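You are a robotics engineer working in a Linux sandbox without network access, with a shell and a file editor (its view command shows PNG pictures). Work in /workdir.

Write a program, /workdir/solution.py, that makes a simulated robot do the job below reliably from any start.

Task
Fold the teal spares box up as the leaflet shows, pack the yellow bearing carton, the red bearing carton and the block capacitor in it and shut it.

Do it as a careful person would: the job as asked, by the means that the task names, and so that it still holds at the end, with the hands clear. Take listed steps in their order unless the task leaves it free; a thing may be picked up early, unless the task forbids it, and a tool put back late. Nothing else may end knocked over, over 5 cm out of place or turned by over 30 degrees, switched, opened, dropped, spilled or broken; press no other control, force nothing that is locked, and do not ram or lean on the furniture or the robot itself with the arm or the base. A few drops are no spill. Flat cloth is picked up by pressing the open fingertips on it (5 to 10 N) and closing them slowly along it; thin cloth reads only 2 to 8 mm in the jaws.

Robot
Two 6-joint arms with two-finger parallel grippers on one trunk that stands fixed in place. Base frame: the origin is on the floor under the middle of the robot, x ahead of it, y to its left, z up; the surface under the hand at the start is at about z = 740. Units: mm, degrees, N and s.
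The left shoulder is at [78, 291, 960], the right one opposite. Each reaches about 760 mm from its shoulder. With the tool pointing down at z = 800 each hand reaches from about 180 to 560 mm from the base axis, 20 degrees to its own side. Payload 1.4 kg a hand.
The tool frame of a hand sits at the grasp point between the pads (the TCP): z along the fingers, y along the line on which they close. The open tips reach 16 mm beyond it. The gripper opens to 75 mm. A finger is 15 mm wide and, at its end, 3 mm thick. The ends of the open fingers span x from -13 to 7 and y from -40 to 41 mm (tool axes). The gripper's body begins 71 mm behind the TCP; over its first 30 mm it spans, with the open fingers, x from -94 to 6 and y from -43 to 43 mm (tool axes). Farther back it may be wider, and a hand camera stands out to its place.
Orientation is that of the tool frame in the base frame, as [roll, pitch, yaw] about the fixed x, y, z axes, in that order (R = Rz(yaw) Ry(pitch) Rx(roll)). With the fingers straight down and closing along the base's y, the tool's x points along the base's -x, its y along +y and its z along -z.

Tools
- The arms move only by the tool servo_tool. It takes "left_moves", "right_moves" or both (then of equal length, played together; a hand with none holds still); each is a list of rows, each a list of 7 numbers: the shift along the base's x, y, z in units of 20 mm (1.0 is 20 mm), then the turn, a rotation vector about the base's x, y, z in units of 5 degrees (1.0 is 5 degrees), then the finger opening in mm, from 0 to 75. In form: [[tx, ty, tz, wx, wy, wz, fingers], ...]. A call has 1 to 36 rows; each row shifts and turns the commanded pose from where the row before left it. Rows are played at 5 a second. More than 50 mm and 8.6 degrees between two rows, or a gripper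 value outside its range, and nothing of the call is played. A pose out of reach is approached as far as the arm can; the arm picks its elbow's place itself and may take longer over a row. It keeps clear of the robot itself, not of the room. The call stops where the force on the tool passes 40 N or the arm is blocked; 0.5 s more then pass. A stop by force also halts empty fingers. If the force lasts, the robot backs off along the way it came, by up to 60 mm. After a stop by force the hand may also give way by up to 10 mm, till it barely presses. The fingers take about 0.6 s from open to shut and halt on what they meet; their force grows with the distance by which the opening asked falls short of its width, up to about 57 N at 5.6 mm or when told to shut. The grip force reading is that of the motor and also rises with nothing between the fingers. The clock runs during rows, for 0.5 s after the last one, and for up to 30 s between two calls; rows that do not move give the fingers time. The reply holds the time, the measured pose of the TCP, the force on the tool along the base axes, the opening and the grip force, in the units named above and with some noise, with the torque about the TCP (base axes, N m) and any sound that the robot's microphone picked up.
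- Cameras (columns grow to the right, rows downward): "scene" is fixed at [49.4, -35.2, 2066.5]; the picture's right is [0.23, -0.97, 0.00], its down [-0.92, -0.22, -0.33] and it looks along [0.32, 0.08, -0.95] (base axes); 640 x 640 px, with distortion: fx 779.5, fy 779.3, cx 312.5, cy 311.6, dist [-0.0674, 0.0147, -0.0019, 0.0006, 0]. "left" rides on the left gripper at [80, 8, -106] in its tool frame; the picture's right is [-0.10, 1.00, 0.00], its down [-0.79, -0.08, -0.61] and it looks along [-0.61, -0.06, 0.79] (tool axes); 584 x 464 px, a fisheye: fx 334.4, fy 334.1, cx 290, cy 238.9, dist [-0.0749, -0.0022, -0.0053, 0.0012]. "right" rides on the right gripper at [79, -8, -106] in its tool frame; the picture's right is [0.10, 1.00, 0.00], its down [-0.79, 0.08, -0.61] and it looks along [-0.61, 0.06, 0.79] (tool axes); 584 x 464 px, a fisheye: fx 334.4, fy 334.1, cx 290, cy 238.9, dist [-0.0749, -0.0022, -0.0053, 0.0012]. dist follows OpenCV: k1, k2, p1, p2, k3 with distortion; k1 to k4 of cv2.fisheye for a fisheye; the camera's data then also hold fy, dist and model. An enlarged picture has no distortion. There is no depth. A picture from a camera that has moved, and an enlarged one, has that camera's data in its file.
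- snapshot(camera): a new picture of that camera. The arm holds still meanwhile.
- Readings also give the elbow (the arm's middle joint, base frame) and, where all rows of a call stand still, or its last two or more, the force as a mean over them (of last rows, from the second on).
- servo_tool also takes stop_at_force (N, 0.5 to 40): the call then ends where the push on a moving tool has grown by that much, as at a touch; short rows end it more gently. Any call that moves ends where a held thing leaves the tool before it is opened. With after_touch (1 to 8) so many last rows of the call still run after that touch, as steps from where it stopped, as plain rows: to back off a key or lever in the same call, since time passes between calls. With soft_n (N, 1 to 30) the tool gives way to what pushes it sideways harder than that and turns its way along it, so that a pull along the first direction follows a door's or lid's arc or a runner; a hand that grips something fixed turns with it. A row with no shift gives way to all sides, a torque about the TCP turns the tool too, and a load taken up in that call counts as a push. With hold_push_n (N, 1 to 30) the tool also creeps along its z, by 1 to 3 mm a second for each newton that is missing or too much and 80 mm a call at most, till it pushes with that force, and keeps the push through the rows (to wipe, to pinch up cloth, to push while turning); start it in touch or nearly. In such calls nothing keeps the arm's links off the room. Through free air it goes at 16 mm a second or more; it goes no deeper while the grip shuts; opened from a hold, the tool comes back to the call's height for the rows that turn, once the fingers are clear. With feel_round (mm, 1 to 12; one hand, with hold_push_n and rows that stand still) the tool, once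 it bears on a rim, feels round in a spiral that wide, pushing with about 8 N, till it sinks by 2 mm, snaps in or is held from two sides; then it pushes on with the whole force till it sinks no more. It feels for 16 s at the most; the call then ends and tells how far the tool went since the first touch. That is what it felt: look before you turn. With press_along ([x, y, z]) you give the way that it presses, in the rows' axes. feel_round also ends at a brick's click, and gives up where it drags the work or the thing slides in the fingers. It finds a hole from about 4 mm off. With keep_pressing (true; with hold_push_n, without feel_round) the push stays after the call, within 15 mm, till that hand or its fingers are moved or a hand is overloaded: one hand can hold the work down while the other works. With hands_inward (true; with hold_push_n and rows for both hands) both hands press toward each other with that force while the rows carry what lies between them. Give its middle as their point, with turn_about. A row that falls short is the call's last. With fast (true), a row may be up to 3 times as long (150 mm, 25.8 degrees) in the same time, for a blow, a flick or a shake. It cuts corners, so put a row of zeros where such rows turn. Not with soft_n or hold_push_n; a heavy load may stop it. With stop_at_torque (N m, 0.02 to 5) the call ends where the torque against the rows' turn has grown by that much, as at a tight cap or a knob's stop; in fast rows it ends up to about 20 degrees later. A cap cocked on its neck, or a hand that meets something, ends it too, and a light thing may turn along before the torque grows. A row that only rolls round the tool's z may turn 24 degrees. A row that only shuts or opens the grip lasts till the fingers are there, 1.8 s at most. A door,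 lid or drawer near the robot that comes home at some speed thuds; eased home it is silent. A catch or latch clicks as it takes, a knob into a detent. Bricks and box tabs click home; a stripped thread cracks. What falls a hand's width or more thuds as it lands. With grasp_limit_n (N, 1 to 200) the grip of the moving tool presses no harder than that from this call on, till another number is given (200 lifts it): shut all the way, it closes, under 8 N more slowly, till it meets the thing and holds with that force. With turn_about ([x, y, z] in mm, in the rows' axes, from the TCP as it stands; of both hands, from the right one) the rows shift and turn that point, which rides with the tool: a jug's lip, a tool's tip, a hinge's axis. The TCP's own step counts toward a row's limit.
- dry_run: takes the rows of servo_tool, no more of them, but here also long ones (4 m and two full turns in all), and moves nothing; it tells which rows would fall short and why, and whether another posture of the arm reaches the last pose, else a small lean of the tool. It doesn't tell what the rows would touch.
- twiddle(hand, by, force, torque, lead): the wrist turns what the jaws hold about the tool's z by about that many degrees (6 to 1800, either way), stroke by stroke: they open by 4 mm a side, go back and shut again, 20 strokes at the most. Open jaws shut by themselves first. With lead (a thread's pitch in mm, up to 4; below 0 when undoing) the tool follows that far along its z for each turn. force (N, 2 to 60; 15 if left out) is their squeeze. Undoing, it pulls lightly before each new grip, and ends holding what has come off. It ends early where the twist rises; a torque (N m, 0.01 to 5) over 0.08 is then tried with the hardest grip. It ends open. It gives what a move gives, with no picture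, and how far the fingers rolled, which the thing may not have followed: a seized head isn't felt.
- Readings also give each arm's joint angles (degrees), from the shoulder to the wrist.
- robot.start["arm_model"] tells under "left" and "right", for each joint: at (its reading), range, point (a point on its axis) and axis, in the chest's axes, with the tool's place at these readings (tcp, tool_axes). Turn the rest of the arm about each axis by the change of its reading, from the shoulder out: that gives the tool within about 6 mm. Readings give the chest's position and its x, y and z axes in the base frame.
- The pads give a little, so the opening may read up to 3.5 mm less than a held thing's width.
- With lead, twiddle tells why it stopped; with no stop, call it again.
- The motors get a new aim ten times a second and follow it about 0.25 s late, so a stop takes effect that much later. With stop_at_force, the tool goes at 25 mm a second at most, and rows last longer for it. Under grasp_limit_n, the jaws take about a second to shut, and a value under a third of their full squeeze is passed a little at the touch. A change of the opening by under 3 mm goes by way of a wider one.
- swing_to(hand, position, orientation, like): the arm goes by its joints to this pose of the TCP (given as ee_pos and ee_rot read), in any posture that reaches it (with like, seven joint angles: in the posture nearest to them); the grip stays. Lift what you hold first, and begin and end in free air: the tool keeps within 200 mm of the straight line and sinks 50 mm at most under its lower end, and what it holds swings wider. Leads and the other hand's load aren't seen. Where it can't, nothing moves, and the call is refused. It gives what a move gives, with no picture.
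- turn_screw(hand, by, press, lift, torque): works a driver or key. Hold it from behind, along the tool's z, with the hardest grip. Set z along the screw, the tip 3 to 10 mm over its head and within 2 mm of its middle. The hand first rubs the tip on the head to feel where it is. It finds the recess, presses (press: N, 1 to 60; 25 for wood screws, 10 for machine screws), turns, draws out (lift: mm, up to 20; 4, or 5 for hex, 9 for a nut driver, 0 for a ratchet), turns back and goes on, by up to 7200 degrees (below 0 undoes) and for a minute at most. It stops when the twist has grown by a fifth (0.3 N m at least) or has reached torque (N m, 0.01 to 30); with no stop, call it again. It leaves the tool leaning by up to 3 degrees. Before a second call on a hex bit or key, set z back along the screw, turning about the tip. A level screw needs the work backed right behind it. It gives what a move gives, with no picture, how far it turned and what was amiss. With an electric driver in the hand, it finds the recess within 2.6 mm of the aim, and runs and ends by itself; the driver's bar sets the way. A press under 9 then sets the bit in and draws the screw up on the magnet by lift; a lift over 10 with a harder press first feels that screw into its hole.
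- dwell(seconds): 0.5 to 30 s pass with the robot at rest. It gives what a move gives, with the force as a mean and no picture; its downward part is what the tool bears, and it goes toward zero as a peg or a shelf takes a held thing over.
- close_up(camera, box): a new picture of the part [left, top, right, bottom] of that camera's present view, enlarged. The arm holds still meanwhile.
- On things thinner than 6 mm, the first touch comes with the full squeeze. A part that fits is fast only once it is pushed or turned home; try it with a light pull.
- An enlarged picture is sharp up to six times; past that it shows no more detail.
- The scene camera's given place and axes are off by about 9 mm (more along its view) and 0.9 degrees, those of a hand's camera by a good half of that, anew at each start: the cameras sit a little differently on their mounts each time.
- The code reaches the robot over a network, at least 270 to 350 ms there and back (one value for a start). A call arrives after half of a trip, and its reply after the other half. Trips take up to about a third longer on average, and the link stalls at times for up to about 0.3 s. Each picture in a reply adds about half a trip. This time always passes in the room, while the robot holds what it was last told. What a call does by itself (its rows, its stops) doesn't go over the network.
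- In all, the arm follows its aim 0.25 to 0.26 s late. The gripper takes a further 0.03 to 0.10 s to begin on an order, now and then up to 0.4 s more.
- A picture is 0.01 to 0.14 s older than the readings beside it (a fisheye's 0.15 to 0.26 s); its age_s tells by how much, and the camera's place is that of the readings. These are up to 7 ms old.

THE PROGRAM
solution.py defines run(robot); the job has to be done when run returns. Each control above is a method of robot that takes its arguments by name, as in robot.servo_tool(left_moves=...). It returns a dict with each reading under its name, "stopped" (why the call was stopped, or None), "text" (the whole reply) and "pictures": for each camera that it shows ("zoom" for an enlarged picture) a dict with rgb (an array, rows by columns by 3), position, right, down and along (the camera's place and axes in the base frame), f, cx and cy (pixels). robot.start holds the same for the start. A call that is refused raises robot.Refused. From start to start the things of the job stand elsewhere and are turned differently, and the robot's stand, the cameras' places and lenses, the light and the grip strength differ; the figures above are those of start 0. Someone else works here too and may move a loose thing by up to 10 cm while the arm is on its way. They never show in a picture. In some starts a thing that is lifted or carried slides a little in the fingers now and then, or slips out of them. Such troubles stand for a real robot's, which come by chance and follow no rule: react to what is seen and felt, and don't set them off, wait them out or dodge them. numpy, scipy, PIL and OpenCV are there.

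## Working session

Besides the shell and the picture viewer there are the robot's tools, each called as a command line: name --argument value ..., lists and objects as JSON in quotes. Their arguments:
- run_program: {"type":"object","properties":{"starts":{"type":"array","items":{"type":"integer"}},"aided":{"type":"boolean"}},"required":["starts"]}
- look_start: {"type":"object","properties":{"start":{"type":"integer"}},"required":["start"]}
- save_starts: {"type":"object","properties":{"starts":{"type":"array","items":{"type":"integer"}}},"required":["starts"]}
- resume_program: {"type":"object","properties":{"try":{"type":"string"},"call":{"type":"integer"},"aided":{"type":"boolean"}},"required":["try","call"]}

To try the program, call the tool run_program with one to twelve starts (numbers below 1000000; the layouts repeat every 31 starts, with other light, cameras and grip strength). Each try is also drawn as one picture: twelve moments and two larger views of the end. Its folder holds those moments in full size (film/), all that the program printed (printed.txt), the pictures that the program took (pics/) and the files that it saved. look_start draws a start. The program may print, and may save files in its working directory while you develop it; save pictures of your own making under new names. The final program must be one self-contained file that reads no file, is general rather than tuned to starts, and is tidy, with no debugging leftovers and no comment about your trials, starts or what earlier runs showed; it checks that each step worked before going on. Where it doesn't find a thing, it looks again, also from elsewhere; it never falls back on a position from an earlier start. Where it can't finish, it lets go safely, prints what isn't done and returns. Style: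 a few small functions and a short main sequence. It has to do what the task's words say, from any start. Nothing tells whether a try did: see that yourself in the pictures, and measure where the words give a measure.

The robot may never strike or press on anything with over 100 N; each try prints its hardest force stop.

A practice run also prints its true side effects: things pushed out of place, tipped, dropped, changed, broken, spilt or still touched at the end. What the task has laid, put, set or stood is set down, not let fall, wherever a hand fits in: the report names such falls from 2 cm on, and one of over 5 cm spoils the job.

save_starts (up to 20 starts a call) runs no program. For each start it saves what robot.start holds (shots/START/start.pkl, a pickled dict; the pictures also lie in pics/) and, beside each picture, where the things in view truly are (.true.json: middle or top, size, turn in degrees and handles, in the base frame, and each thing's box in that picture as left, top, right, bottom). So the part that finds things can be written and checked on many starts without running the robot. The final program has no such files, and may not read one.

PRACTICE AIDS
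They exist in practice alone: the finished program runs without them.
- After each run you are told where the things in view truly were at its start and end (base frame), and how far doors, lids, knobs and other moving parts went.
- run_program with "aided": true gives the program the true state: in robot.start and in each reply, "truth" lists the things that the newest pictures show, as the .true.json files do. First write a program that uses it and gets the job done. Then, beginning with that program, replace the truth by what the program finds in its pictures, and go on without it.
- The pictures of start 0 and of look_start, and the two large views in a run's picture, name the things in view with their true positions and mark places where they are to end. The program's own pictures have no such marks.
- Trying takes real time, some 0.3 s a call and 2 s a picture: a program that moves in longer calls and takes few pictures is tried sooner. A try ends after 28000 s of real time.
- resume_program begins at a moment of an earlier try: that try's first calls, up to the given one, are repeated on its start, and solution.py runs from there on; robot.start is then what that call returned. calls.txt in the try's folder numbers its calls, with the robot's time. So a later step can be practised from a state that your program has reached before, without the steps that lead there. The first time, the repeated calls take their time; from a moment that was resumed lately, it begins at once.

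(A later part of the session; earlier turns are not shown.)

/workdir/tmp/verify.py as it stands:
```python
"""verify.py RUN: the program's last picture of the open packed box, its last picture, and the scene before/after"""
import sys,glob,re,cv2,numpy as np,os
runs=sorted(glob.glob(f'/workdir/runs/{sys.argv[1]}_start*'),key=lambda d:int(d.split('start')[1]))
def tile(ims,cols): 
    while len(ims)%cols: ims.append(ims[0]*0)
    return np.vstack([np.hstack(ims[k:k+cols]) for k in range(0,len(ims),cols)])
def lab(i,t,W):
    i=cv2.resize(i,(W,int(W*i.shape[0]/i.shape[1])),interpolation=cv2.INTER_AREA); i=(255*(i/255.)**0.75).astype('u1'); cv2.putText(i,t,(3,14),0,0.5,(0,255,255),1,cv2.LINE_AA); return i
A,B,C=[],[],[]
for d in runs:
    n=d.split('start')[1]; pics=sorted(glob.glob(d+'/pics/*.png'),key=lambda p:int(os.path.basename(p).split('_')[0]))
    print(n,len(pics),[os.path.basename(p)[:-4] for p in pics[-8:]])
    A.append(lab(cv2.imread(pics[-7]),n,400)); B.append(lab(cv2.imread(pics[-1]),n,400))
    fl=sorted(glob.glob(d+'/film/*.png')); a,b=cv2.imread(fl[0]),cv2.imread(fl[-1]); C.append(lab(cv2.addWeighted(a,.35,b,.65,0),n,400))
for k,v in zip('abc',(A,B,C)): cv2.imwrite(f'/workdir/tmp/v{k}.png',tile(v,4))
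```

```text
truly, parts that move: teal spares box right front ear turns from 90 (shut) to 0 (open) degrees: -0 at the start, -19.4 to 155.8 on the way, 89.6 at the end; teal spares box right side turns from 90 (shut) to 0 (open) degrees: -0 at the start, -0.1 to 143 on the way, 89.1 at the end; teal spares box front wall turns from 90 (shut) to 0 (open) degrees: -0 at the start, -0.9 to 90.7 on the way, 89.4 at the end; teal spares box left front ear turns from 90 (shut) to 0 (open) degrees: -0 at the start, -24.4 to 152.8 on the way, 89.6 at the end; teal spares box left side turns from 90 (shut) to 0 (open) degrees: -0 at the start, -0 to 144.9 on the way, 89.3 at the end; teal spares box wall top turns from 90 (shut) to 0 (open) degrees: -0 at the start, -0.3 to 97.6 on the way, 86.8 at the end; teal spares box inner wall turns from 90 (shut) to 0 (open) degrees: 0 at the start, 0 to 110.7 on the way, 92.4 at the end; teal spares box right back ear turns from 90 (shut) to 0 (open) degrees: 0 at the start, -18.7 to 155.2 on the way, 89.4 at the end

start 1052: the program ran to its end; ended at 967 s after 434 calls; force stops 1, the hardest at 40 N; side effects: none; picture: runs/072_start1052/film.png
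truly, at the start (base frame, mm): teal spares box middle [498.0, -47.0, 741.0], turned -142.0 degrees; bearing carton middle [275.0, -6.0, 748.0], turned -45.0 degrees; teal spares box inside top [499.0, -48.0, 743.0], turned -142.0 degrees; bearing carton middle [483.0, 138.0, 748.0], turned 117.0 degrees; block capacitor middle [421.0, -384.0, 750.0], turned -158.0 degrees; teal spares box inner wall middle [405.0, 71.0, 741.0], turned to 0.0 degrees (shut 90.0, open 0.0); teal spares box wall top middle [422.0, 50.0, 741.0], turned to -0.0 degrees (shut 90.0, open 0.0); teal spares box right front ear middle [359.0, -32.0, 741.0], turned to -0.0 degrees (shut 90.0, open 0.0); teal spares box front wall middle [439.0, 29.0, 741.0], turned to -0.0 degrees (shut 90.0, open 0.0); teal spares box right side middle [419.0, -109.0, 741.0], turned to -0.0 degrees (shut 90.0, open 0.0); teal spares box left front ear middle [517.0, 92.0, 741.0], turned to -0.0 degrees (shut 90.0, open 0.0); teal spares box right back ear middle [478.0, -184.0, 741.0], turned to 0.0 degrees (shut 90.0, open 0.0); teal spares box left side middle [577.0, 15.0, 741.0], turned to -0.0 degrees (shut 90.0, open 0.0); teal spares box back wall middle [557.0, -122.0, 741.0], turned to -0.0 degrees (shut 90.0, open 0.0); teal spares box right lid wing middle [544.0, -251.0, 741.0], turned to 0.0 degrees (shut 90.0, open 0.0); teal spares box left back ear middle [636.0, -60.0, 741.0], turned to 0.0 degrees (shut 90.0, open 0.0)
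truly, at the end (base frame, mm): teal spares box middle [350.0, 89.0, 741.0], turned -179.0 degrees; bearing carton middle [376.0, 104.0, 751.0], turned 1.0 degrees; teal spares box wall top middle [348.0, 157.0, 790.0], turned to 89.4 degrees (shut 90.0, open 0.0); teal spares box front wall middle [348.0, 160.0, 766.0], turned to 89.4 degrees (shut 90.0, open 0.0); teal spares box inner wall middle [349.0, 153.0, 766.0], turned to 89.8 degrees (shut 90.0, open 0.0); teal spares box left front ear middle [396.0, 158.0, 766.0], turned to 89.6 degrees (shut 90.0, open 0.0); teal spares box lid middle [350.0, 82.0, 788.0], turned to 93.9 degrees (shut 90.0, open 0.0); teal spares box right side middle [274.0, 87.0, 766.0], turned to 89.5 degrees (shut 90.0, open 0.0); teal spares box right lid wing middle [279.0, 82.0, 770.0], turned to 92.9 degrees (shut 90.0, open 0.0); teal spares box left lid wing middle [421.0, 86.0, 770.0], turned to 95.2 degrees (shut 90.0, open 0.0); teal spares box left side middle [427.0, 91.0, 766.0], turned to 89.5 degrees (shut 90.0, open 0.0); teal spares box right back ear middle [302.0, 19.0, 766.0], turned to 89.4 degrees (shut 90.0, open 0.0); teal spares box back wall middle [352.0, 16.0, 766.0], turned to 87.5 degrees (shut 90.0, open 0.0); teal spares box left back ear middle [402.0, 21.0, 766.0], turned to 89.4 degrees (shut 90.0, open 0.0); box leaflet middle [745.0, 250.0, 873.0], turned -90.0 degrees
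truly, parts that move: teal spares box inner wall turns from 90 (shut) to 0 (open) degrees: 0 at the start, 0 to 110.4 on the way, 89.8 at the end; teal spares box wall top turns from 90 (shut) to 0 (open) degrees: -0 at the start, -0.2 to 97.4 on the way, 89.4 at the end; teal spares box right front ear turns from 90 (shut) to 0 (open) degrees: -0 at the start, -15 to 155.5 on the way, 89.6 at the end; teal spares box front wall turns from 90 (shut) to 0 (open) degrees: -0 at the start, -3.6 to 90.7 on the way, 89.4 at the end; teal spares box right side turns from 90 (shut) to 0 (open) degrees: -0 at the start, -0.1 to 141.7 on the way, 89.5 at the end; teal spares box left front ear turns from 90 (shut) to 0 (open) degrees: -0 at the start, -24.7 to 154.1 on the way, 89.6 at the end; teal spares box right back ear turns from 90 (shut) to 0 (open) degrees: 0 at the start, -14 to 155.7 on the way, 89.4 at the end; teal spares box left side turns from 90 (shut) to 0 (open) degrees: -0 at the start, -0 to 145 on the way, 89.5 at the end
```

```bash
cd /workdir; cmp solution.py tmp/solution_071.py && echo same; python3 tmp/verify.py 072; ls runs/072_start1043 runs/072_start1043/pics | head -80; cat runs/072_start1043/printed.txt
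```

```text
same
1031 88 ['441_right', '447_right', '450_left', '453_right', '474_left', '478_right', '486_left', '504_left']
1033 85 ['420_right', '426_right', '428_left', '431_right', '453_left', '457_right', '464_left', '485_left']
1034 92 ['458_right', '465_right', '467_left', '470_right', '491_left', '495_right', '503_left', '522_left']
1035 82 ['414_right', '421_right', '423_left', '426_right', '447_left', '451_right', '459_left', '483_left']
1036 90 ['457_right', '463_right', '465_left', '468_right', '489_left', '494_right', '502_left', '521_left']
1038 88 ['465_right', '472_right', '474_left', '477_right', '498_left', '502_right', '510_left', '531_left']
1042 88 ['436_right', '443_right', '445_left', '448_right', '469_left', '473_right', '480_left', '501_left']
1043 61 ['280_left', '306_left', '308_right', '311_left', '337_left', '339_right', '342_left', '367_left']
1045 81 ['413_right', '419_right', '421_left', '424_right', '444_left', '448_right', '457_left', '478_left']
1046 92 ['453_right', '460_right', '462_left', '465_right', '486_left', '490_right', '499_left', '518_left']
1047 82 ['419_right', '426_right', '428_left', '431_right', '452_left', '456_right', '464_left', '481_left']
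1052 82 ['416_right', '422_right', '424_left', '427_right', '449_left', '453_right', '460_left', '485_left']
runs/072_start1043:
calls.txt
film
film.png
pics
printed.txt
solution.py

runs/072_start1043/pics:
000_left.json
000_left.png
000_right.json
000_right.png
000_scene.json
000_scene.png
005_zoom.json
005_zoom.png
007_zoom.json
007_zoom.png
010_zoom.json
010_zoom.png
011_left.json
011_left.png
013_zoom.json
013_zoom.png
016_zoom.json
016_zoom.png
017_right.json
017_right.png
021_right.json
021_right.png
025_right.json
025_right.png
034_left.json
034_left.png
036_right.json
036_right.png
042_right.json
042_right.png
056_right.json
056_right.png
058_left.json
058_left.png
059_right.json
059_right.png
068_right.json
068_right.png
070_left.json
070_left.png
071_right.json
071_right.png
078_left.json
078_left.png
081_right.json
081_right.png
089_right.json
089_right.png
092_left.json
092_left.png
095_right.json
095_right.png
120_right.json
120_right.png
123_right.json
123_right.png
129_right.json
129_right.png
131_left.json
131_left.png
139_left.json
139_left.png
142_right.json
142_right.png
145_left.json
145_left.png
168_left.json
168_left.png
171_left.json
171_left.png
176_left.json
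Stopped, as a panel would not bend far enough. Not done: fold the front wall, fold the left wing, fold the right wing, fold the flap, pack the yellow bearing carton, pack the red bearing carton, pack the block capacitor, shut the lid
```

```bash
cd /workdir; cat src/f_main.py; grep -n "^def \|^class " src/c_cell.py src/d_fold.py
```

```text
# ---------------------------------------------------------------- the job

# Where the box has to lie for the arms to reach their work: x, y and the heading of the lid.
STATIONS = np.array([[390.0, -60, -45], [362, -28, -25], [360, 45, -82], [360, 85, -82]])
# How far a panel is bent, for how many seconds and with what force, the angle that it should keep, the least that will do,
# and how much farther it is bent if it falls short. The flap has to stay springy, as its friction keeps the lid shut.
Bend = namedtuple("Bend", "goal seconds force rest least more")
SIDE, WING, FLAP = Bend(147, 16, 13, 87, 83, 0), Bend(170, 0, 6, 96, 89, 0), Bend(105, 0, 4.5, 60, 58, 4)
# For each panel: the station, the hand, its camera's side and its pitches for nipping and for pushing, and the other
# hand's hold, which is a spot and a posture.
FLAPS = {
    "right side": (0, "right", -90, 0, -30, ((0, 10), -120, 0, 22, 180), SIDE),
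    "left side": (1, "left", 90, 3, 0, ((0, -30), 0, 0, 14, -120), SIDE),
    "left wing": (3, "right", 90, 0, -30, ((200, -30), 150, 0, 24, 195), WING),
    "right wing": (3, "right", -90, -5, -30, ((200, 10), -100, 0, 28, 180), WING),
    "flap": (3, "right", -90, 5, 0, ((140, 0), 120, 0, 22, 180), FLAP)}
# For each ear: the hand, its camera's side and the other hand's hold.
EARS = {
    "left back ear": ("right", 0, ((-150, 0), -120, 0, 0, 0)),
    "right back ear": ("right", 180, ((-150, 0), -90, 0, 12, 180)),
    "left front ear": ("left", 0, ((160, 0), -150, 0, 0, 0)),
    "right front ear": ("left", 180, ((220, 0), -150, 0, 0, 0))}


def bring(cell, station):
    """Have the box lie at a station; while its front is still flat, nothing may lie in its way."""
    def there():
        miss = cell.box.place - STATIONS[station]
        return np.linalg.norm(miss[:2]) < 20 and abs(wrap(miss[2])) < 6

    def seen_there():
        survey(cell, min(HANDS, key=lambda hand: np.linalg.norm((cell.arms[hand].pose - cell.box.frame)[:3, 3])))
        return there()

    if cell.clicks < 2:
        clear_way(cell, STATIONS[station:3])
    if not there():
        move = drag if max(cell.box.angle(f"{side} side") for side in HANDS) > 60 else slide
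        persist(cell, lambda: move(cell, STATIONS[station]), seen_there, tries=16)


def seen_angle(cell, hand, name):
    survey(cell, hand)
    return cell.box.angle(name)


def find(cell, _):
    find_box(cell)
    find_items(cell)


def fold_flap(cell, name):
    station, hand, camera, nip_pitch, pitch, hold, bend = FLAPS[name]
    goal = bend.goal

    def loosen():
        bring(cell, station)
        nip(cell, name, hand, camera, nip_pitch)

    def fold():
        nonlocal goal
        if cell.box.angle(name) < 20:
            persist(cell, loosen, lambda: seen_angle(cell, hand, name) > 6.5, tries=10)
        elif cell.box.angle(name) > bend.least - 12:
            goal += bend.more
        bring(cell, station)
        push_over(cell, (name, hand, camera, pitch), hold, goal, bend.seconds, bend.force, bend.rest)

    persist(cell, fold, lambda: seen_angle(cell, hand, name) > bend.least, tries=5)


def fold_ear(cell, name):
    def fold():
        bring(cell, 2)
        turn_ear(cell, name, *EARS[name])

    persist(cell, fold, lambda: seen_angle(cell, EARS[name][0], name) > 78)


def fold_wall(cell, name):
    def fold():
        bring(cell, 2)
        if sum(map(cell.box.angle, STRIP)) < 6:
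            nip(cell, "inner wall", "left", 90, 0, lean=32)
        fold_front(cell, (name, "left", 90, -15), ((40, 0), -120, 0, 22, -60))

    def locked():
        if cell.clicks >= 2:
            cell.box.guesses.clear()
        survey(cell, "left")
        return cell.clicks >= 2

    persist(cell, fold, locked)


def pack(cell, name):
    """Put a thing in the box; if it falls in, it is taken up again and set in its slot, as long as it can be gripped there."""
    laid = False

    def put():
        nonlocal laid
        laid = False
        bring(cell, 3)
        put_in(cell, name)
        laid = True

    try:
        persist(cell, put, lambda: packed(cell, name) and laid, tries=5)
    except Stuck:
        if not packed(cell, name):
            raise


def shut(cell, _):
    def close():
        wall, lid = cell.box.angle("back wall"), cell.box.angle("lid")
        if wall < 20:
            bring(cell, 3)
        back, clamp = Section(cell, "back wall", "right", -90, 20), Section(cell, "front wall", "left", 90, -24)
        if lid < 30:
            lower_lid(back, clamp)
        elif wall + lid < 145:
            lower_sprung_lid(back, clamp)
        front = Section(cell, "back wall", "left", -90, -10)
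        tuck_flap(back, front, AJAR if lid < 30 else AJAR + 5)
        press_lid(front)

    def stays_shut():
        cell.send("left", Section(cell, "front wall", "left", 0, 30).finger(0, (90, 30), 0, OPEN))
        cell.robot.dwell(seconds=8)
        survey(cell, "left")
        return cell.box.angle("back wall") + cell.box.angle("lid") > 175 and cell.box.angle("flap") > 72

    cell.box.guesses = likely_angles("back wall")
    persist(cell, close, stays_shut)


STEPS = [("find", find, "box"), ("fold", fold_flap, "right side"), ("fold", fold_flap, "left side"),
         *[("fold", fold_ear, name) for name in EARS], ("fold", fold_wall, "front wall"),
         *[("fold", fold_flap, name) for name in ("left wing", "right wing", "flap")],
         *[("pack", pack, name) for name in ITEMS], ("shut", shut, "lid")]


def run(robot):
    cell = Cell(robot)
    for number, (_, step, name) in enumerate(STEPS):
        cell.box.guesses += likely_angles(name)
        try:
            step(cell, name)
        except (Trouble, Stuck, robot.Refused) as trouble:
            print(f"Stopped, as {trouble}. Not done:", ", ".join(f"{verb} the {name}" for verb, _, name in STEPS[number:]))
            break
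    with recovering(cell):
        withdraw(cell)
        cell.travel(**HOMES)
src/c_cell.py:11:def other_hand(hand):
src/c_cell.py:15:def leaflet_gap(points, free=0.0):
src/c_cell.py:20:def trunk_gap(points):
src/c_cell.py:27:def comfort(hand, poses, x=0.0, y=0.0):
src/c_cell.py:37:def route(hand, start, end, height):
src/c_cell.py:53:def side_by_side(routes):
src/c_cell.py:59:class Cell:
src/c_cell.py:178:def way_in(frame, pose, width, force=(0, 0, 0), finger=0.0):
src/c_cell.py:184:def overlooking(hand, point):
src/c_cell.py:190:def shifted(way, vector):
src/c_cell.py:194:def raised(way, height):
src/c_cell.py:198:def press_down(cell, goals):
src/c_cell.py:204:def let_go(cell, hands, height):
src/c_cell.py:215:def lifting_off(arm, height):
src/c_cell.py:220:def withdraw(cell):
src/c_cell.py:231:def recovering(cell):
src/c_cell.py:242:def persist(cell, action, check, tries=4):
src/c_cell.py:255:def look_down(cell, hand):
src/c_cell.py:260:def survey(cell, hand):
src/c_cell.py:270:def sweep(cell, hand, ways, stride):
src/c_cell.py:291:def learn_mount(cell, hand):
src/c_cell.py:312:def find_box(cell):
src/c_cell.py:328:def swept_by(path):
src/c_cell.py:334:def slide_path(start, goal):
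src/c_cell.py:348:def pressing(hand, path, spot, force=14.0):
src/c_cell.py:358:def postures(arm, path, spot):
src/c_cell.py:367:def plan_stroke(cell, path):
src/c_cell.py:384:def slide(cell, goal):
src/d_fold.py:5:def crease_moment(angle):
src/d_fold.py:10:def along_and_normal(angle):
src/d_fold.py:14:class Section:
src/d_fold.py:54:def nip(cell, *job, lean=18):
src/d_fold.py:80:def take_hold(cell, hand, start, hold, force):
src/d_fold.py:89:def push_over(cell, job, hold, goal, seconds, force, rest):
src/d_fold.py:113:def turn_ear(cell, name, hand, flip, hold):
src/d_fold.py:141:def drag(cell, goal):
src/d_fold.py:161:def lifting(work, side, length, angle, lean, width, under):
src/d_fold.py:169:def get_under(work, side, length, lean, width):
src/d_fold.py:174:def rolling(work, angle):
src/d_fold.py:182:def raise_strip(work):
src/d_fold.py:196:def raise_hook(work):
src/d_fold.py:205:def lock_wall(work):
src/d_fold.py:223:def fold_front(cell, job, hold):
src/d_fold.py:247:def on_lid(wall, lid, far, under=0.0):
src/d_fold.py:253:def raise_lid(work):
src/d_fold.py:271:def lower_lid(work, clamp):
src/d_fold.py:309:def plant(work, lean):
src/d_fold.py:317:def lower_sprung_lid(work, stop):
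src/d_fold.py:338:def steer(work, way, bias):
src/d_fold.py:352:def straddling(work, lid, flap, depth, push=0.0, press=1.0):
src/d_fold.py:362:def felt_angles(work):
src/d_fold.py:372:def bending_flap(work, lid, rest, flap):
src/d_fold.py:378:def guide_flap(work, ajar, rest, goal):
src/d_fold.py:397:def tuck_flap(back, front, ajar):
src/d_fold.py:415:def press_lid(work):
```

```bash
cd /workdir; sed -n 1,246p src/d_fold.py; sed -n 59,290p src/c_cell.py
```

```text
# ---------------------------------------------------------------- folding

def crease_moment(angle):
    """N mm for each mm of a crease's length, while it is bent for the first time."""
    return np.interp(angle, [0, 10, 28, 60, 90, 180], [0, 1.1, 2.05, 1.65, 1.3, 1.15])


def along_and_normal(angle):
    return heading(angle)[:2], heading(angle + 90)[:2]


class Section:
    """A hand that works across one crease, in the upright plane through a point of it."""

    def __init__(self, cell, name, hand, camera, pitch=0):
        self.cell, self.name, self.hand, self.frame = cell, name, hand, cell.box.frame
        panel = PANELS[name]
        self.camera, self.pitch, self.out = panel.out + camera, pitch, panel.out
        self.hinge = np.array([*panel.hinge, 6.3 * abs(np.sin(np.radians(pitch)))])
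        self.outer = np.sign(aim((0, 0, 0), self.camera)[:3, 1] @ heading(self.out))
        outline = np.array(panel.outline) - panel.hinge
        self.length = 46.5 if name == "inner wall" else (outline @ heading(self.out)[:2]).max()
        self.span = np.ptp(outline @ heading(self.out + 90)[:2])

    def finger(self, side, spot, lean, width, force=(0, 0), opening=None):
        """The way point with the outer (1) or inner (-1) finger's end at a spot (outward, up), leaning outward."""
        plane = np.stack([heading(self.out), UP], 1)
        pose = aim(self.hinge + plane @ spot, self.camera, self.pitch, lean, self.out)
        return way_in(self.frame, pose, width if opening is None else opening, plane @ force, side * self.outer * width / 2)

    def poker(self, spot, force=(0, 0)):
        """The way point with the shut fingers' end at a spot."""
        return self.finger(0, spot, 4, 0, force)

    def pushing(self, angle, share=1.0):
        """The way point that bends the panel at an angle: on its edge up to upright, then on its back."""
        along, normal = along_and_normal(angle)
        on_back = np.interp(angle, [75, 100], [0, 1])
        radius = self.length - 11 * on_back
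        spot = CARD / 2 * ([0, 1] - normal) + radius * along + (1 - on_back) * np.array([3.5, -5]) - 2.5 * on_back * normal
        dip = np.interp(angle, [8, 20, 30, 60, 100, 180], [-18, -12, -4, 10, 14, 85])
        force = crease_moment(max(angle, 22)) * self.span / radius / np.sin(np.radians(max(angle, 22) - dip))
        return self.poker(spot, -share * force * heading(dip)[:2])

    def move(self, ways, **how):
        self.cell.move({self.hand: ways}, **how)

    def look(self):
        self.frame = self.cell.sight(self.hand)


def nip(cell, *job, lean=18):
    """Press the blank down with one finger and lift a panel's edge with the other, till it stays a little raised."""
    work = Section(cell, *job)
    width = min(work.length + 27, OPEN)
    level = np.degrees(CARD / width)
    cell.send(work.hand, work.finger(-1, (-22, 62), level, width))
    work.look()
    landing = work.finger(-1, (-22, CARD), level, width)._replace(push=np.r_[-18 * UP, 0, 0, 0])
    press_down(cell, {work.hand: landing})
    felt = cell.arms[work.hand].pose @ np.linalg.inv(landing.pose)
    cell.robot.say("   felt", (cell.arms[work.hand].pose - landing.pose)[:3, 3], np.linalg.inv(cell.box.frame)[:3, :3] @ turn_between(landing.pose, cell.arms[work.hand].pose))  #dbg

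    def pinching(angle, force, opening, both=0.0):
        way = work.finger(-1, (-22, CARD), angle, work.length + 21.5 + angle / 9, force, opening)
        return Way(felt @ way.pose @ turn([0, min(angle + 18, 0) * 0.6, 0]), opening, way.push - np.r_[both * UP, 0, 0, 0])

    work.move([landing._replace(pose=felt @ landing.pose, push=pinching(level, (0, -13), 0, 5).push)])
    work.move([pinching(level, (-1, -13), 0, 5)], wait=4, grip=7)
    cell.box.expect_angle(work.name, 4, 4)
    work.move([pinching(level, (-3, -20), 0, 4)] * 5
              + [pinching(angle, (-6, -25), 0) for angle in np.arange(-4, -lean - 1, -7)], grip=15)
    cell.box.expect_angle(work.name, 11, 3)
    work.move([pinching(-lean, (0, -force), OPEN) for force in (15, 5, 1)]
              + [work.finger(-1, (-22, 55), -8, work.length + 20, opening=OPEN)], step=13)


def take_hold(cell, hand, start, hold, force):
    """Bring one hand to the start of its work, and hold the blank down with the other."""
    other, (spot, *posture) = other_hand(hand), hold
    pose = aim((*spot, CARD), *posture)
    cell.travel(**{hand: start, other: raised(way_in(cell.box.frame, pose, 0), 62)})
    press_down(cell, {other: way_in(cell.sight(other), pose, 0, (0, 0, -force))})
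    cell.holder = other


def push_over(cell, job, hold, goal, seconds, force, rest):
    """Push a raised edge toward its crease till the panel stands, then bend it on to a goal and keep it there a while."""
    work = Section(cell, *job)
    take_hold(cell, work.hand, work.poker((work.length + 11, 62)), hold, 20)
    work.look()
    start, free = cell.box.angle(work.name), min(goal - 35, 100)
    ways = [work.pushing(angle) for angle in np.r_[20:70, 70:goal + 1:1.5] if angle > min(start, 90) - 10]
    if start < 30:
        press_down(cell, {work.hand: work.poker((work.length + 11, 0), (0, -2))})
        work.move([work.poker((work.length + 3, 0.5), (-push, -1.5)) for push in (0.5, 3, 6)]
                  + [work.pushing(angle) for angle in (8, 8, 12, 16, 20)], step=3)
    else:
        work.move([work.poker((work.length + 11, 30)), raised(ways[0], 0)], step=10)
    sweep(cell, work.hand, ways, 11)
    work.move([work.pushing(goal, force / np.linalg.norm(work.pushing(goal).push[:3]))], wait=5 * seconds)
    work.move([work.pushing(angle, 0.3) for angle in np.linspace(goal, free, 6)] + [work.pushing(free, 0)]
              + [work.poker((22 + 100 - free, height)) for height in (40, 70)], step=11)
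    cell.box.expect_angle(work.name, rest, 5)
    for name, panel in PANELS.items():
        if panel.parent == work.name:
            cell.box.expect_angle(name, -5, 5)
    let_go(cell, [cell.holder], 62)


def turn_ear(cell, name, hand, flip, hold):
    """Clamp an ear from above and turn it in, far past square."""
    panel = PANELS[name]
    sense, side = -np.sign(panel.hinge[0] * panel.hinge[1]), np.sign(panel.hinge[1])
    corner = np.array([panel.hinge[0], 76.5 * side, 0])
    start = np.clip(cell.box.angle(name), 30, 90)

    def clamping(angle, width, rise=0.0):
        toward = panel.out + sense * angle
        return way_in(cell.box.frame, aim(corner + 43 * heading(toward) + (30 + rise) * UP, toward + flip), width)

    def astride(rise):
        ear = carry(panel_poses(cell.box.shape)[NAMES.index(name)], corner + 43 * heading(panel.out) + (0, 38 * side, CARD / 2))
        way = clamping(start, 54, rise)
        across = way.pose[:3, 1]
        return way._replace(pose=shift(across * (across @ (ear - way.pose[:3, 3]))) @ way.pose)

    take_hold(cell, hand, astride(45), hold, 10)
    cell.sight(hand)
    cell.move({hand: [astride(25), astride(0)]}, step=9, wait=1)
    cell.move({hand: [clamping(start, 0)]}, wait=3, grip=30)
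    cell.move({hand: [clamping(angle, 0, 1.5) for angle in np.linspace(start, 156, 24)]}, wait=30, grip=30)
    cell.move({hand: [clamping(angle, 0) for angle in np.linspace(156, 88, 10)]}, grip=30)
    cell.move({hand: [clamping(88, 30), clamping(88, 30), clamping(88, 30, 45)]}, step=14)
    cell.box.expect_angle(name, 87)
    let_go(cell, [cell.holder], 62)


def drag(cell, goal):
    """Clamp a standing side from above and take the box by it to a place."""
    def carrying(work):
        held = np.linalg.inv(work.frame) @ work.finger(0, (0, 26), 0, 0).pose
        return [on_table(place) @ held for place in slide_path(cell.box.place, goal)]

    work = max((Section(cell, f"{side} side", hand, camera, pitch) for side in HANDS if cell.box.angle(f"{side} side") > 60
                for hand in HANDS for camera in (90, -90) for pitch in (-20, 0, 20)),
               key=lambda work: min(comfort(work.hand, carrying(work)).min(), 45) - abs(work.pitch) / 4)
    cell.robot.say("drag", work.name, work.hand, work.camera - work.out, work.pitch, comfort(work.hand, carrying(work)).min())  #dbg
    cell.send(work.hand, work.finger(0, (0, 75), 0, 50))
    work.look()
    work.move([work.finger(0, (0, 60), 0, 50), work.finger(0, (0, 26), 0, 50)], step=12)
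    work.move([work.finger(0, (0, 26), 0, 0)], wait=4, grip=45)
    work.move([Way(pose, 0) for pose in carrying(work)], step=14, wait=1, grip=45)
    cell.box.expect_place(goal)
    work.frame = cell.box.frame
    work.move([work.finger(0, (0, height), 0, 40) for height in (26, 26, 26, 75)], step=14)


def lifting(work, side, length, angle, lean, width, under):
    """The way point at which a leaning finger carries the end of a row of panels up about the first crease."""
    along, normal = along_and_normal(angle)
    spot = length * along + CARD / 2 * ([0, 1] - normal) - under * heading(90 - lean)[:2] + [3.5 * (side < 1), 0]
    force = crease_moment(0.75 * max(angle, 8)) * work.span / length
    return work.finger(side, spot, lean, width, force * normal - np.interp(angle, [0, 20, 50], [4, 3.5, 0]) * along)


def get_under(work, side, length, lean, width):
    press_down(work.cell, {work.hand: work.finger(side, (length + 10, 0.5), lean, width, (0, -2.5))})
    work.move([work.finger(side, (length + 3.5 * (side < 1) - 1, 1), lean, width, force) for force in ((-1, -2), (-3.5, -1))], step=3)


def rolling(work, angle):
    """The way point at which the inner finger rolls the inner wall over the top of the front wall."""
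    along, normal = along_and_normal(90 + angle)
    spot = (-3.4, 49.5) + np.interp(angle, [50, 100], [24, 33]) * along - 4.8 * normal
    force = np.interp(angle, [0, 20, 45, 100, 150], [3, 6, 9.5, 6.5, 6]) * (normal - 0.2 * along)
    return work.finger(-1, spot, np.interp(angle, [90, 150], [20, -4]), np.interp(angle, [90, 150], [45, 34]), force)


def raise_strip(work):
    """Push the straight strip up with the inner finger."""
    box = work.cell.box
    edge = carry(np.linalg.inv(box.frame) @ panel_poses(box.shape)[NAMES.index("inner wall")], (-173, 0, 0)) - work.hinge
    length, start = np.clip(np.linalg.norm(edge) + 2, 75, 100), np.degrees(np.arctan2(edge[2], -edge[0]))
    ways = [lifting(work, -1, length, angle, np.interp(angle, [40, 80], [24, 20]), np.interp(angle, [45, 85], [0, 45]),
                    np.interp(angle, [4, 60, 90], [6, 14, 25])) for angle in range(4, 91) if angle > min(start, 80) - 14]
    if start < 18:
        get_under(work, -1, length + 1.5, 24, 0)
    else:
        work.move([work.finger(-1, (115, 40), 24, 0), raised(ways[0], 0)], step=10)
    sweep(work.cell, work.hand, ways, 12)


def raise_hook(work):
    """Push a strip that has curled and sprung back up again with the outer finger."""
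    start = np.clip(work.cell.box.angle("front wall") - 10, 14, 60)
    ways = [lifting(work, 1, 50, angle, 20, OPEN, 12) for angle in np.arange(start, 83, 0.7)]
    work.move([work.finger(1, (66, 62), 20, OPEN), raised(ways[0], 0)], step=10)
    sweep(work.cell, work.hand, ways, 22)
    work.move([rolling(work, 95)], wait=2)


def lock_wall(work):
    """Squeeze and rock the rolled wall till its tabs click into their slots, and press its top down."""
    arm = work.cell.arms[work.hand]
    with suppress(Trouble):
        work.move([work.finger(-1, (-19, 20), -14, 30, (3, -5))], wait=1)
    work.move([work.finger(0, (-1, 22), -14, 0, (0, -4))], wait=6, grip=35)
    work.move([work.finger(0, (1, 22), -22, 0, (0, -9))], wait=3, grip=20)
    work.move([work.finger(0, (-1, 22), -12, 0, (0, -6))], wait=1, grip=12)
    here = work.finger(0, (-1, min(arm.pose[2, 3] - TABLE, 22)), -12, 0)
    work.move([here], grip=12)
    work.move([here._replace(width=36)] * 3 + [work.finger(0, (-3, 64), -6, 36)] * 2, step=16)
    top = Section(work.cell, work.name, work.hand, 135).finger(0, (-6, 51), 0, 0, (0, -6))
    press_down(work.cell, {work.hand: top})
    if (top.pose - arm.pose)[2, 3] < 6:
        work.move([top._replace(push=3 * top.push)], wait=3)
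    work.move([raised(top, 0), raised(top, 30)], step=14)


def fold_front(cell, job, hold):
    """Roll the front wall over the ears and lock it, going on from whatever shape it is in."""
    work = Section(cell, *job)
    take_hold(cell, work.hand, work.finger(-1, (111, 62), 24, 0), hold, 22)
    work.look()
    curled = cell.box.angle("wall top") + cell.box.angle("inner wall") > 85
    if curled and cell.box.angle("front wall") > 78:
        work.move([work.finger(0, (-10, height), -14, 50) for height in (75, 75, 24)], step=12)
    else:
        (raise_hook if curled else raise_strip)(work)
        sweep(cell, work.hand, [rolling(work, angle) for angle in range(95 * curled, 151)], 18)
    for name, angle in zip(STRIP, (89, 85, 94)):
        cell.box.expect_angle(name, angle, 2)
    for side in HANDS:
        cell.box.expect_angle(f"{side} side", 89, 2)
        cell.box.expect_angle(f"{side} front ear", 90, 1)
    lock_wall(work)
    let_go(cell, [cell.holder], 62)


AJAR = 64  # the lid's angle at which the flap's end is still clear above the front wall
SPAN = 62  # how far the jaws are open while they straddle the lid's end


class Cell:
    """The robot and what it knows of the box."""

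    def __init__(self, robot):
        self.robot = robot
        self.arms = {hand: Arm(hand, robot.start) for hand in HANDS}
        self.gains = {camera: colour_gains(picture) for camera, picture in robot.start["pictures"].items()}
        self.box = Tracker(self.arms)
        self.cruise = dict.fromkeys(HANDS, CRUISE)
        self.shunned = set()
        self.holder = None
        self.items = {}
        self.fallen = set()
        self.clicks = 0
        self.trouble = None

    def play(self, routes, grip=200):
        """Play the hands' way points together."""
        rows = {hand: [] for hand in routes}
        for ways in side_by_side(routes):
            parts = {hand: self.arms[hand].rows(way) for hand, way in ways.items()}
            for hand, part in parts.items():
                rows[hand] += part + [[0] * 6 + part[0][6:]] * (max(map(len, parts.values())) - len(part))
        for first in range(0, max(map(len, rows.values())), 36):
            moves = {hand + "_moves": part[first:first + 36] for hand, part in rows.items()}
            reply = self.robot.servo_tool(**moves, grasp_limit_n=grip)
            for arm in self.arms.values():
                arm.read(reply)
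            self.robot.played(self, routes, first + 36 >= max(map(len, rows.values())))  #dbg
            self.clicks += reply["text"].count("click")
            if reply["stopped"]:
                for arm in self.arms.values():
                    arm.restart()
                raise Trouble("a move was stopped: " + reply["stopped"])
            if "hand out of reach" in reply["text"]:
                for arm in self.arms.values():
                    if np.linalg.norm((arm.way.pose - arm.pose)[:3, 3]) > 15:
                        arm.restart()
                    arm.adrift = True
                self.robot.say(reply["text"][reply["text"].index("hand out of reach") - 30:][:200])  #dbg
                raise Trouble("a hand could not get where it should")

    def move(self, plans, step=6.0, wait=0, grip=200):
        """Move hands in step through way points, by so many mm a row; a holding hand leans against the other's push."""
        if self.holder and self.holder not in plans:
            hold, (ways,) = self.arms[self.holder].way, plans.values()
            plans = {**plans, self.holder: [hold._replace(push=np.r_[-way.push[:2] / 2, hold.push[2:]]) for way in ways]}
        routes = {hand: [self.arms[hand].way] for hand in plans}
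        for goals in side_by_side(plans):
            count = max(steps_between(routes[hand][-1], goal, step) for hand, goal in goals.items())
            for hand, goal in goals.items():
                routes[hand] += between(routes[hand][-1], goal, count)
        self.play({hand: ways[1:] + ways[-1:] * wait for hand, ways in routes.items()}, grip)

    def settle(self, arm):
        """In free air, make the robot's command a known one again by naming it outright."""
        arm.restart()
        angles = Rotation.from_matrix(arm.command[:3, :3]).as_euler("xyz", degrees=True)
        with suppress(self.robot.Refused):
            arm.read(self.robot.swing_to(hand=arm.name, position=arm.command[:3, 3].tolist(), orientation=angles.tolist()))
            arm.adrift = False

    def room(self, stages):
        """The routes for stages of goals, and how near the arms come to each other on them."""
        now = {hand: arm.way for hand, arm in self.arms.items()}
        plans, passed = [], []
        for goals in stages:
            plans.append({hand: route(hand, now[hand], goal, self.cruise[hand]) for hand, goal in goals.items()})
            for ways in side_by_side(plans[-1]):
                now.update(ways)
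                joints = np.array([solve(hand, now[hand].pose) for hand in HANDS])
                passed += [joints, joints - [arm.offsets for arm in self.arms.values()]]
        return clearance(*np.moveaxis(passed, 1, 0)).min(), plans

    def travel(self, **goals):
        """Take free hands to poses in free air, together or in turn, as keeps the arms apart."""
        for hand in goals:
            if self.arms[hand].adrift:
                self.settle(self.arms[hand])
        turns = [{hand: goal} for hand, goal in goals.items()]
        choices = [[goals], turns, turns[::-1]]
        if len(goals) == 2:
            choices += [[{hand: HOMES[hand]}] + order for hand, order in zip(goals, (turns[::-1], turns))]
        options = []
        for stages in choices:
            options.append(self.room(stages))
            if options[-1][0] > 22:
                break
        for routes in max(options, key=lambda option: option[0])[1]:
            self.play({hand: ways + ways[-1:] for hand, ways in routes.items()})

    def send(self, hand, goal):
        """Take one hand to a pose and the other out of its way."""
        self.travel(**{hand: goal, other_hand(hand): HOMES[other_hand(hand)]})

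    def picture(self, camera):
        reply = self.robot.snapshot(camera=camera)
        self.clicks += reply["text"].count("click")
        return View(balanced(reply["pictures"][camera], self.gains[camera]))

    def first_views(self):
        return {camera: View(balanced(picture, self.gains[camera])) for camera, picture in self.robot.start["pictures"].items()}

    def look(self, hand):
        """Bring the box's shape up to date from a hand's camera."""
        view = self.picture(hand)
        self.robot.looking(self, hand, view)  #dbg
        self.box.update(self.arms[hand], view)
        self.robot.looked(self, hand)  #dbg

    def sight(self, hand):
        """The box's frame as a hand finds it now; it has to be about where it was expected."""
        expected = self.box.place
        self.look(hand)
        if np.linalg.norm((self.box.place - expected) * [1, 1, 2.6]) > 40:
            raise Trouble("the box is not where it was")
        return self.box.frame


def way_in(frame, pose, width, force=(0, 0, 0), finger=0.0):
    """A way point from a pose and force in a frame, both meant for a point so far along the jaws."""
    pose, force = frame @ pose, frame[:3, :3] @ force
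    return Way(pose @ shift([0, -finger, 0]), width, np.r_[force, np.cross(pose[:3, 1] * finger, force)])


def overlooking(hand, point):
    """The way point of an open hand at a point, with its camera toward its shoulder."""
    x, y, _ = SHOULDERS[hand] - point
    return Way(aim(point, np.degrees(np.arctan2(y, x)), np.interp(np.hypot(x, y), [420, 600], [0, 28])), OPEN)


def shifted(way, vector):
    return Way(shift(vector) @ way.pose, way.width)


def raised(way, height):
    return shifted(way, UP * height)


def press_down(cell, goals):
    """Lower hands gently on to what lies under them and build up their push."""
    cell.move({hand: [raised(way, 9)] for hand, way in goals.items()}, step=16)
    cell.move({hand: [raised(way, 0), way._replace(push=way.push / 6), way] for hand, way in goals.items()}, step=3.5)


def let_go(cell, hands, height):
    """Ease the hands' push off where they stand, and lift them."""
    plans, cell.holder = {}, None
    for hand in hands:
        arm = cell.arms[hand]
        eased = raised(arm.way, 0)
        eased.pose[:2, 3] = arm.pose[:2, 3]
        plans[hand] = [eased, raised(eased, 6), raised(eased, height)]
    cell.move(plans, step=18)


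def lifting_off(arm, height):
    eased = Way(arm.pose, min(arm.width + 12, OPEN))
    return [eased._replace(width=arm.way.width), eased, eased, raised(eased, max(height - eased.pose[2, 3], 0))]


def withdraw(cell):
    """Let go of whatever the hands touch, and lift them straight up."""
    cell.holder = None
    for hands in (HANDS, HANDS[:1], HANDS[1:], HANDS):
        with suppress(Trouble):
            cell.move({hand: lifting_off(cell.arms[hand], cell.cruise[hand]) for hand in hands}, step=10)
            if hands == HANDS:
                return


@contextmanager
def recovering(cell):
    """Go on after something that fails, with both hands withdrawn."""
    try:
        yield
    except Trouble as trouble:
        cell.robot.say("TROUBLE", trouble, getattr(cell.box, "last", ""))  #dbg
        cell.robot.film()  #dbg
        cell.trouble = trouble
        withdraw(cell)


def persist(cell, action, check, tries=4):
    """Repeat an action till a check shows that it has worked."""
    for _ in range(tries):
        cell.trouble = Trouble("it did not come out as it should")
        with recovering(cell):
            action()
        with recovering(cell):
            if check():
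                return
        cell.robot.say("AGAIN") if tries < 10 else 0  #dbg
    raise Stuck(cell.trouble)


def look_down(cell, hand):
    cell.send(hand, overlooking(hand, carry(cell.box.frame, (-20, 0, 215))))
    cell.look(hand)


def survey(cell, hand):
    """Look at the box from where a hand is, or else from high above it with either hand."""
    with suppress(Trouble):
        return cell.look(hand)
    cell.robot.say("SURVEY", cell.box.last)  #dbg
    with suppress(Trouble):
        return look_down(cell, hand)
    return look_down(cell, other_hand(hand))


def sweep(cell, hand, ways, stride):
    """Lead a hand along an arc, a stride ahead of where it has got to, and push harder when it falls behind."""
    def progress():
        return np.argmin([np.linalg.norm((way.pose - cell.arms[hand].pose)[:3, 3]) for way in ways])

    last, done, effort = len(ways) - 1, progress(), 1.0
    for _ in range(last // stride + 12):
        target = min(done + stride, last)
        middle = ways[(done + target + 1) // 2]
        push = middle.push * min(effort, 22 / np.linalg.norm(middle.push[:3]))
        cell.move({hand: [middle._replace(push=push), ways[target]._replace(push=push)]}, step=9)
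        done = progress()
        cell.robot.say("   sweep", target, done, effort)  #dbg
        if done > target + 70:
            raise Trouble("a finger slipped off a panel")
        if done >= last - 3 or (done >= last - 7 and effort > 1.15):
            return
        effort = np.clip(effort + (target - done - 1) / (3 * stride), 0.8, 2.6)
    raise Trouble("a panel would not bend far enough")
```

```bash
cd /workdir; sed -n 225,372p runs/072_start1043/calls.txt | cut -c1-150; ls runs/072_start1043/pics | grep png | tail -22; cat dev_full.py; ls dev_*
```

```text
225 512.8 s servo_tool
226 514.7 s servo_tool
227 516.5 s servo_tool
228 518.3 s servo_tool
229 520.1 s servo_tool
230 522.0 s servo_tool
231 526.7 s servo_tool
232 527.1 s snapshot
233 529.5 s servo_tool
234 529.9 s snapshot
235 531.9 s servo_tool
236 534.6 s servo_tool
237 534.9 s snapshot
238 537.0 s servo_tool
239 538.9 s servo_tool
240 540.5 s servo_tool
241 542.8 s servo_tool
242 545.0 s servo_tool
243 546.3 s servo_tool
244 547.6 s servo_tool
245 549.4 s servo_tool
246 551.2 s servo_tool
247 553.0 s servo_tool
248 554.3 s servo_tool
249 556.2 s servo_tool
250 557.5 s servo_tool
251 559.3 s servo_tool
252 560.6 s servo_tool
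253 562.4 s servo_tool
254 563.8 s servo_tool
255 565.6 s servo_tool
256 566.9 s servo_tool
257 568.7 s servo_tool
258 570.6 s servo_tool
259 572.4 s servo_tool
260 577.1 s servo_tool
261 577.5 s snapshot
262 580.0 s servo_tool
263 580.4 s snapshot
264 582.4 s servo_tool
265 585.1 s servo_tool
266 585.4 s snapshot
267 587.5 s servo_tool
268 589.4 s servo_tool
269 591.1 s servo_tool
270 593.4 s servo_tool
271 595.6 s servo_tool
272 596.9 s servo_tool
273 598.9 s servo_tool
274 600.7 s servo_tool
275 602.5 s servo_tool
276 604.3 s servo_tool
277 606.1 s servo_tool
278 607.9 s servo_tool
279 609.8 s servo_tool
280 611.5 s servo_tool
281 613.3 s servo_tool
282 614.6 s servo_tool
283 616.4 s servo_tool
284 618.2 s servo_tool
285 620.1 s servo_tool
286 621.9 s servo_tool
287 623.2 s servo_tool
288 624.5 s servo_tool
289 629.4 s servo_tool
290 629.7 s snapshot
291 632.1 s servo_tool
292 632.5 s snapshot
293 634.5 s servo_tool
294 637.0 s servo_tool
295 637.4 s snapshot
296 639.5 s servo_tool
297 641.4 s servo_tool
298 643.2 s servo_tool
299 645.6 s servo_tool
300 647.4 s servo_tool
301 648.9 s servo_tool
302 650.2 s servo_tool
303 651.5 s servo_tool
304 652.9 s servo_tool
305 654.6 s servo_tool
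306 656.5 s servo_tool
307 658.2 s servo_tool
308 660.1 s servo_tool
309 661.9 s servo_tool
310 663.7 s servo_tool
311 665.5 s servo_tool
312 667.2 s servo_tool
313 668.5 s servo_tool
314 670.4 s servo_tool
315 672.2 s servo_tool
316 674.1 s servo_tool
317 675.9 s servo_tool
318 680.7 s servo_tool
319 681.0 s snapshot
320 683.5 s servo_tool
321 685.4 s servo_tool
322 687.1 s servo_tool
323 688.9 s servo_tool
324 690.1 s swing_to
325 691.1 s swing_to
326 694.5 s servo_tool
194_left.png
197_right.png
206_right.png
208_right.png
212_left.png
221_left.png
223_right.png
226_left.png
235_left.png
238_left.png
246_right.png
249_left.png
275_left.png
277_right.png
280_left.png
306_left.png
308_right.png
311_left.png
337_left.png
339_right.png
342_left.png
367_left.png
import sys; sys.path.insert(0,'/workdir')
from spy import *
def run(robot):
    s,c=begin(robot); s.variant=start_no()%2; job(s)
dev_drop.py
dev_far.py
dev_full.py
dev_h.py
dev_res.py
```

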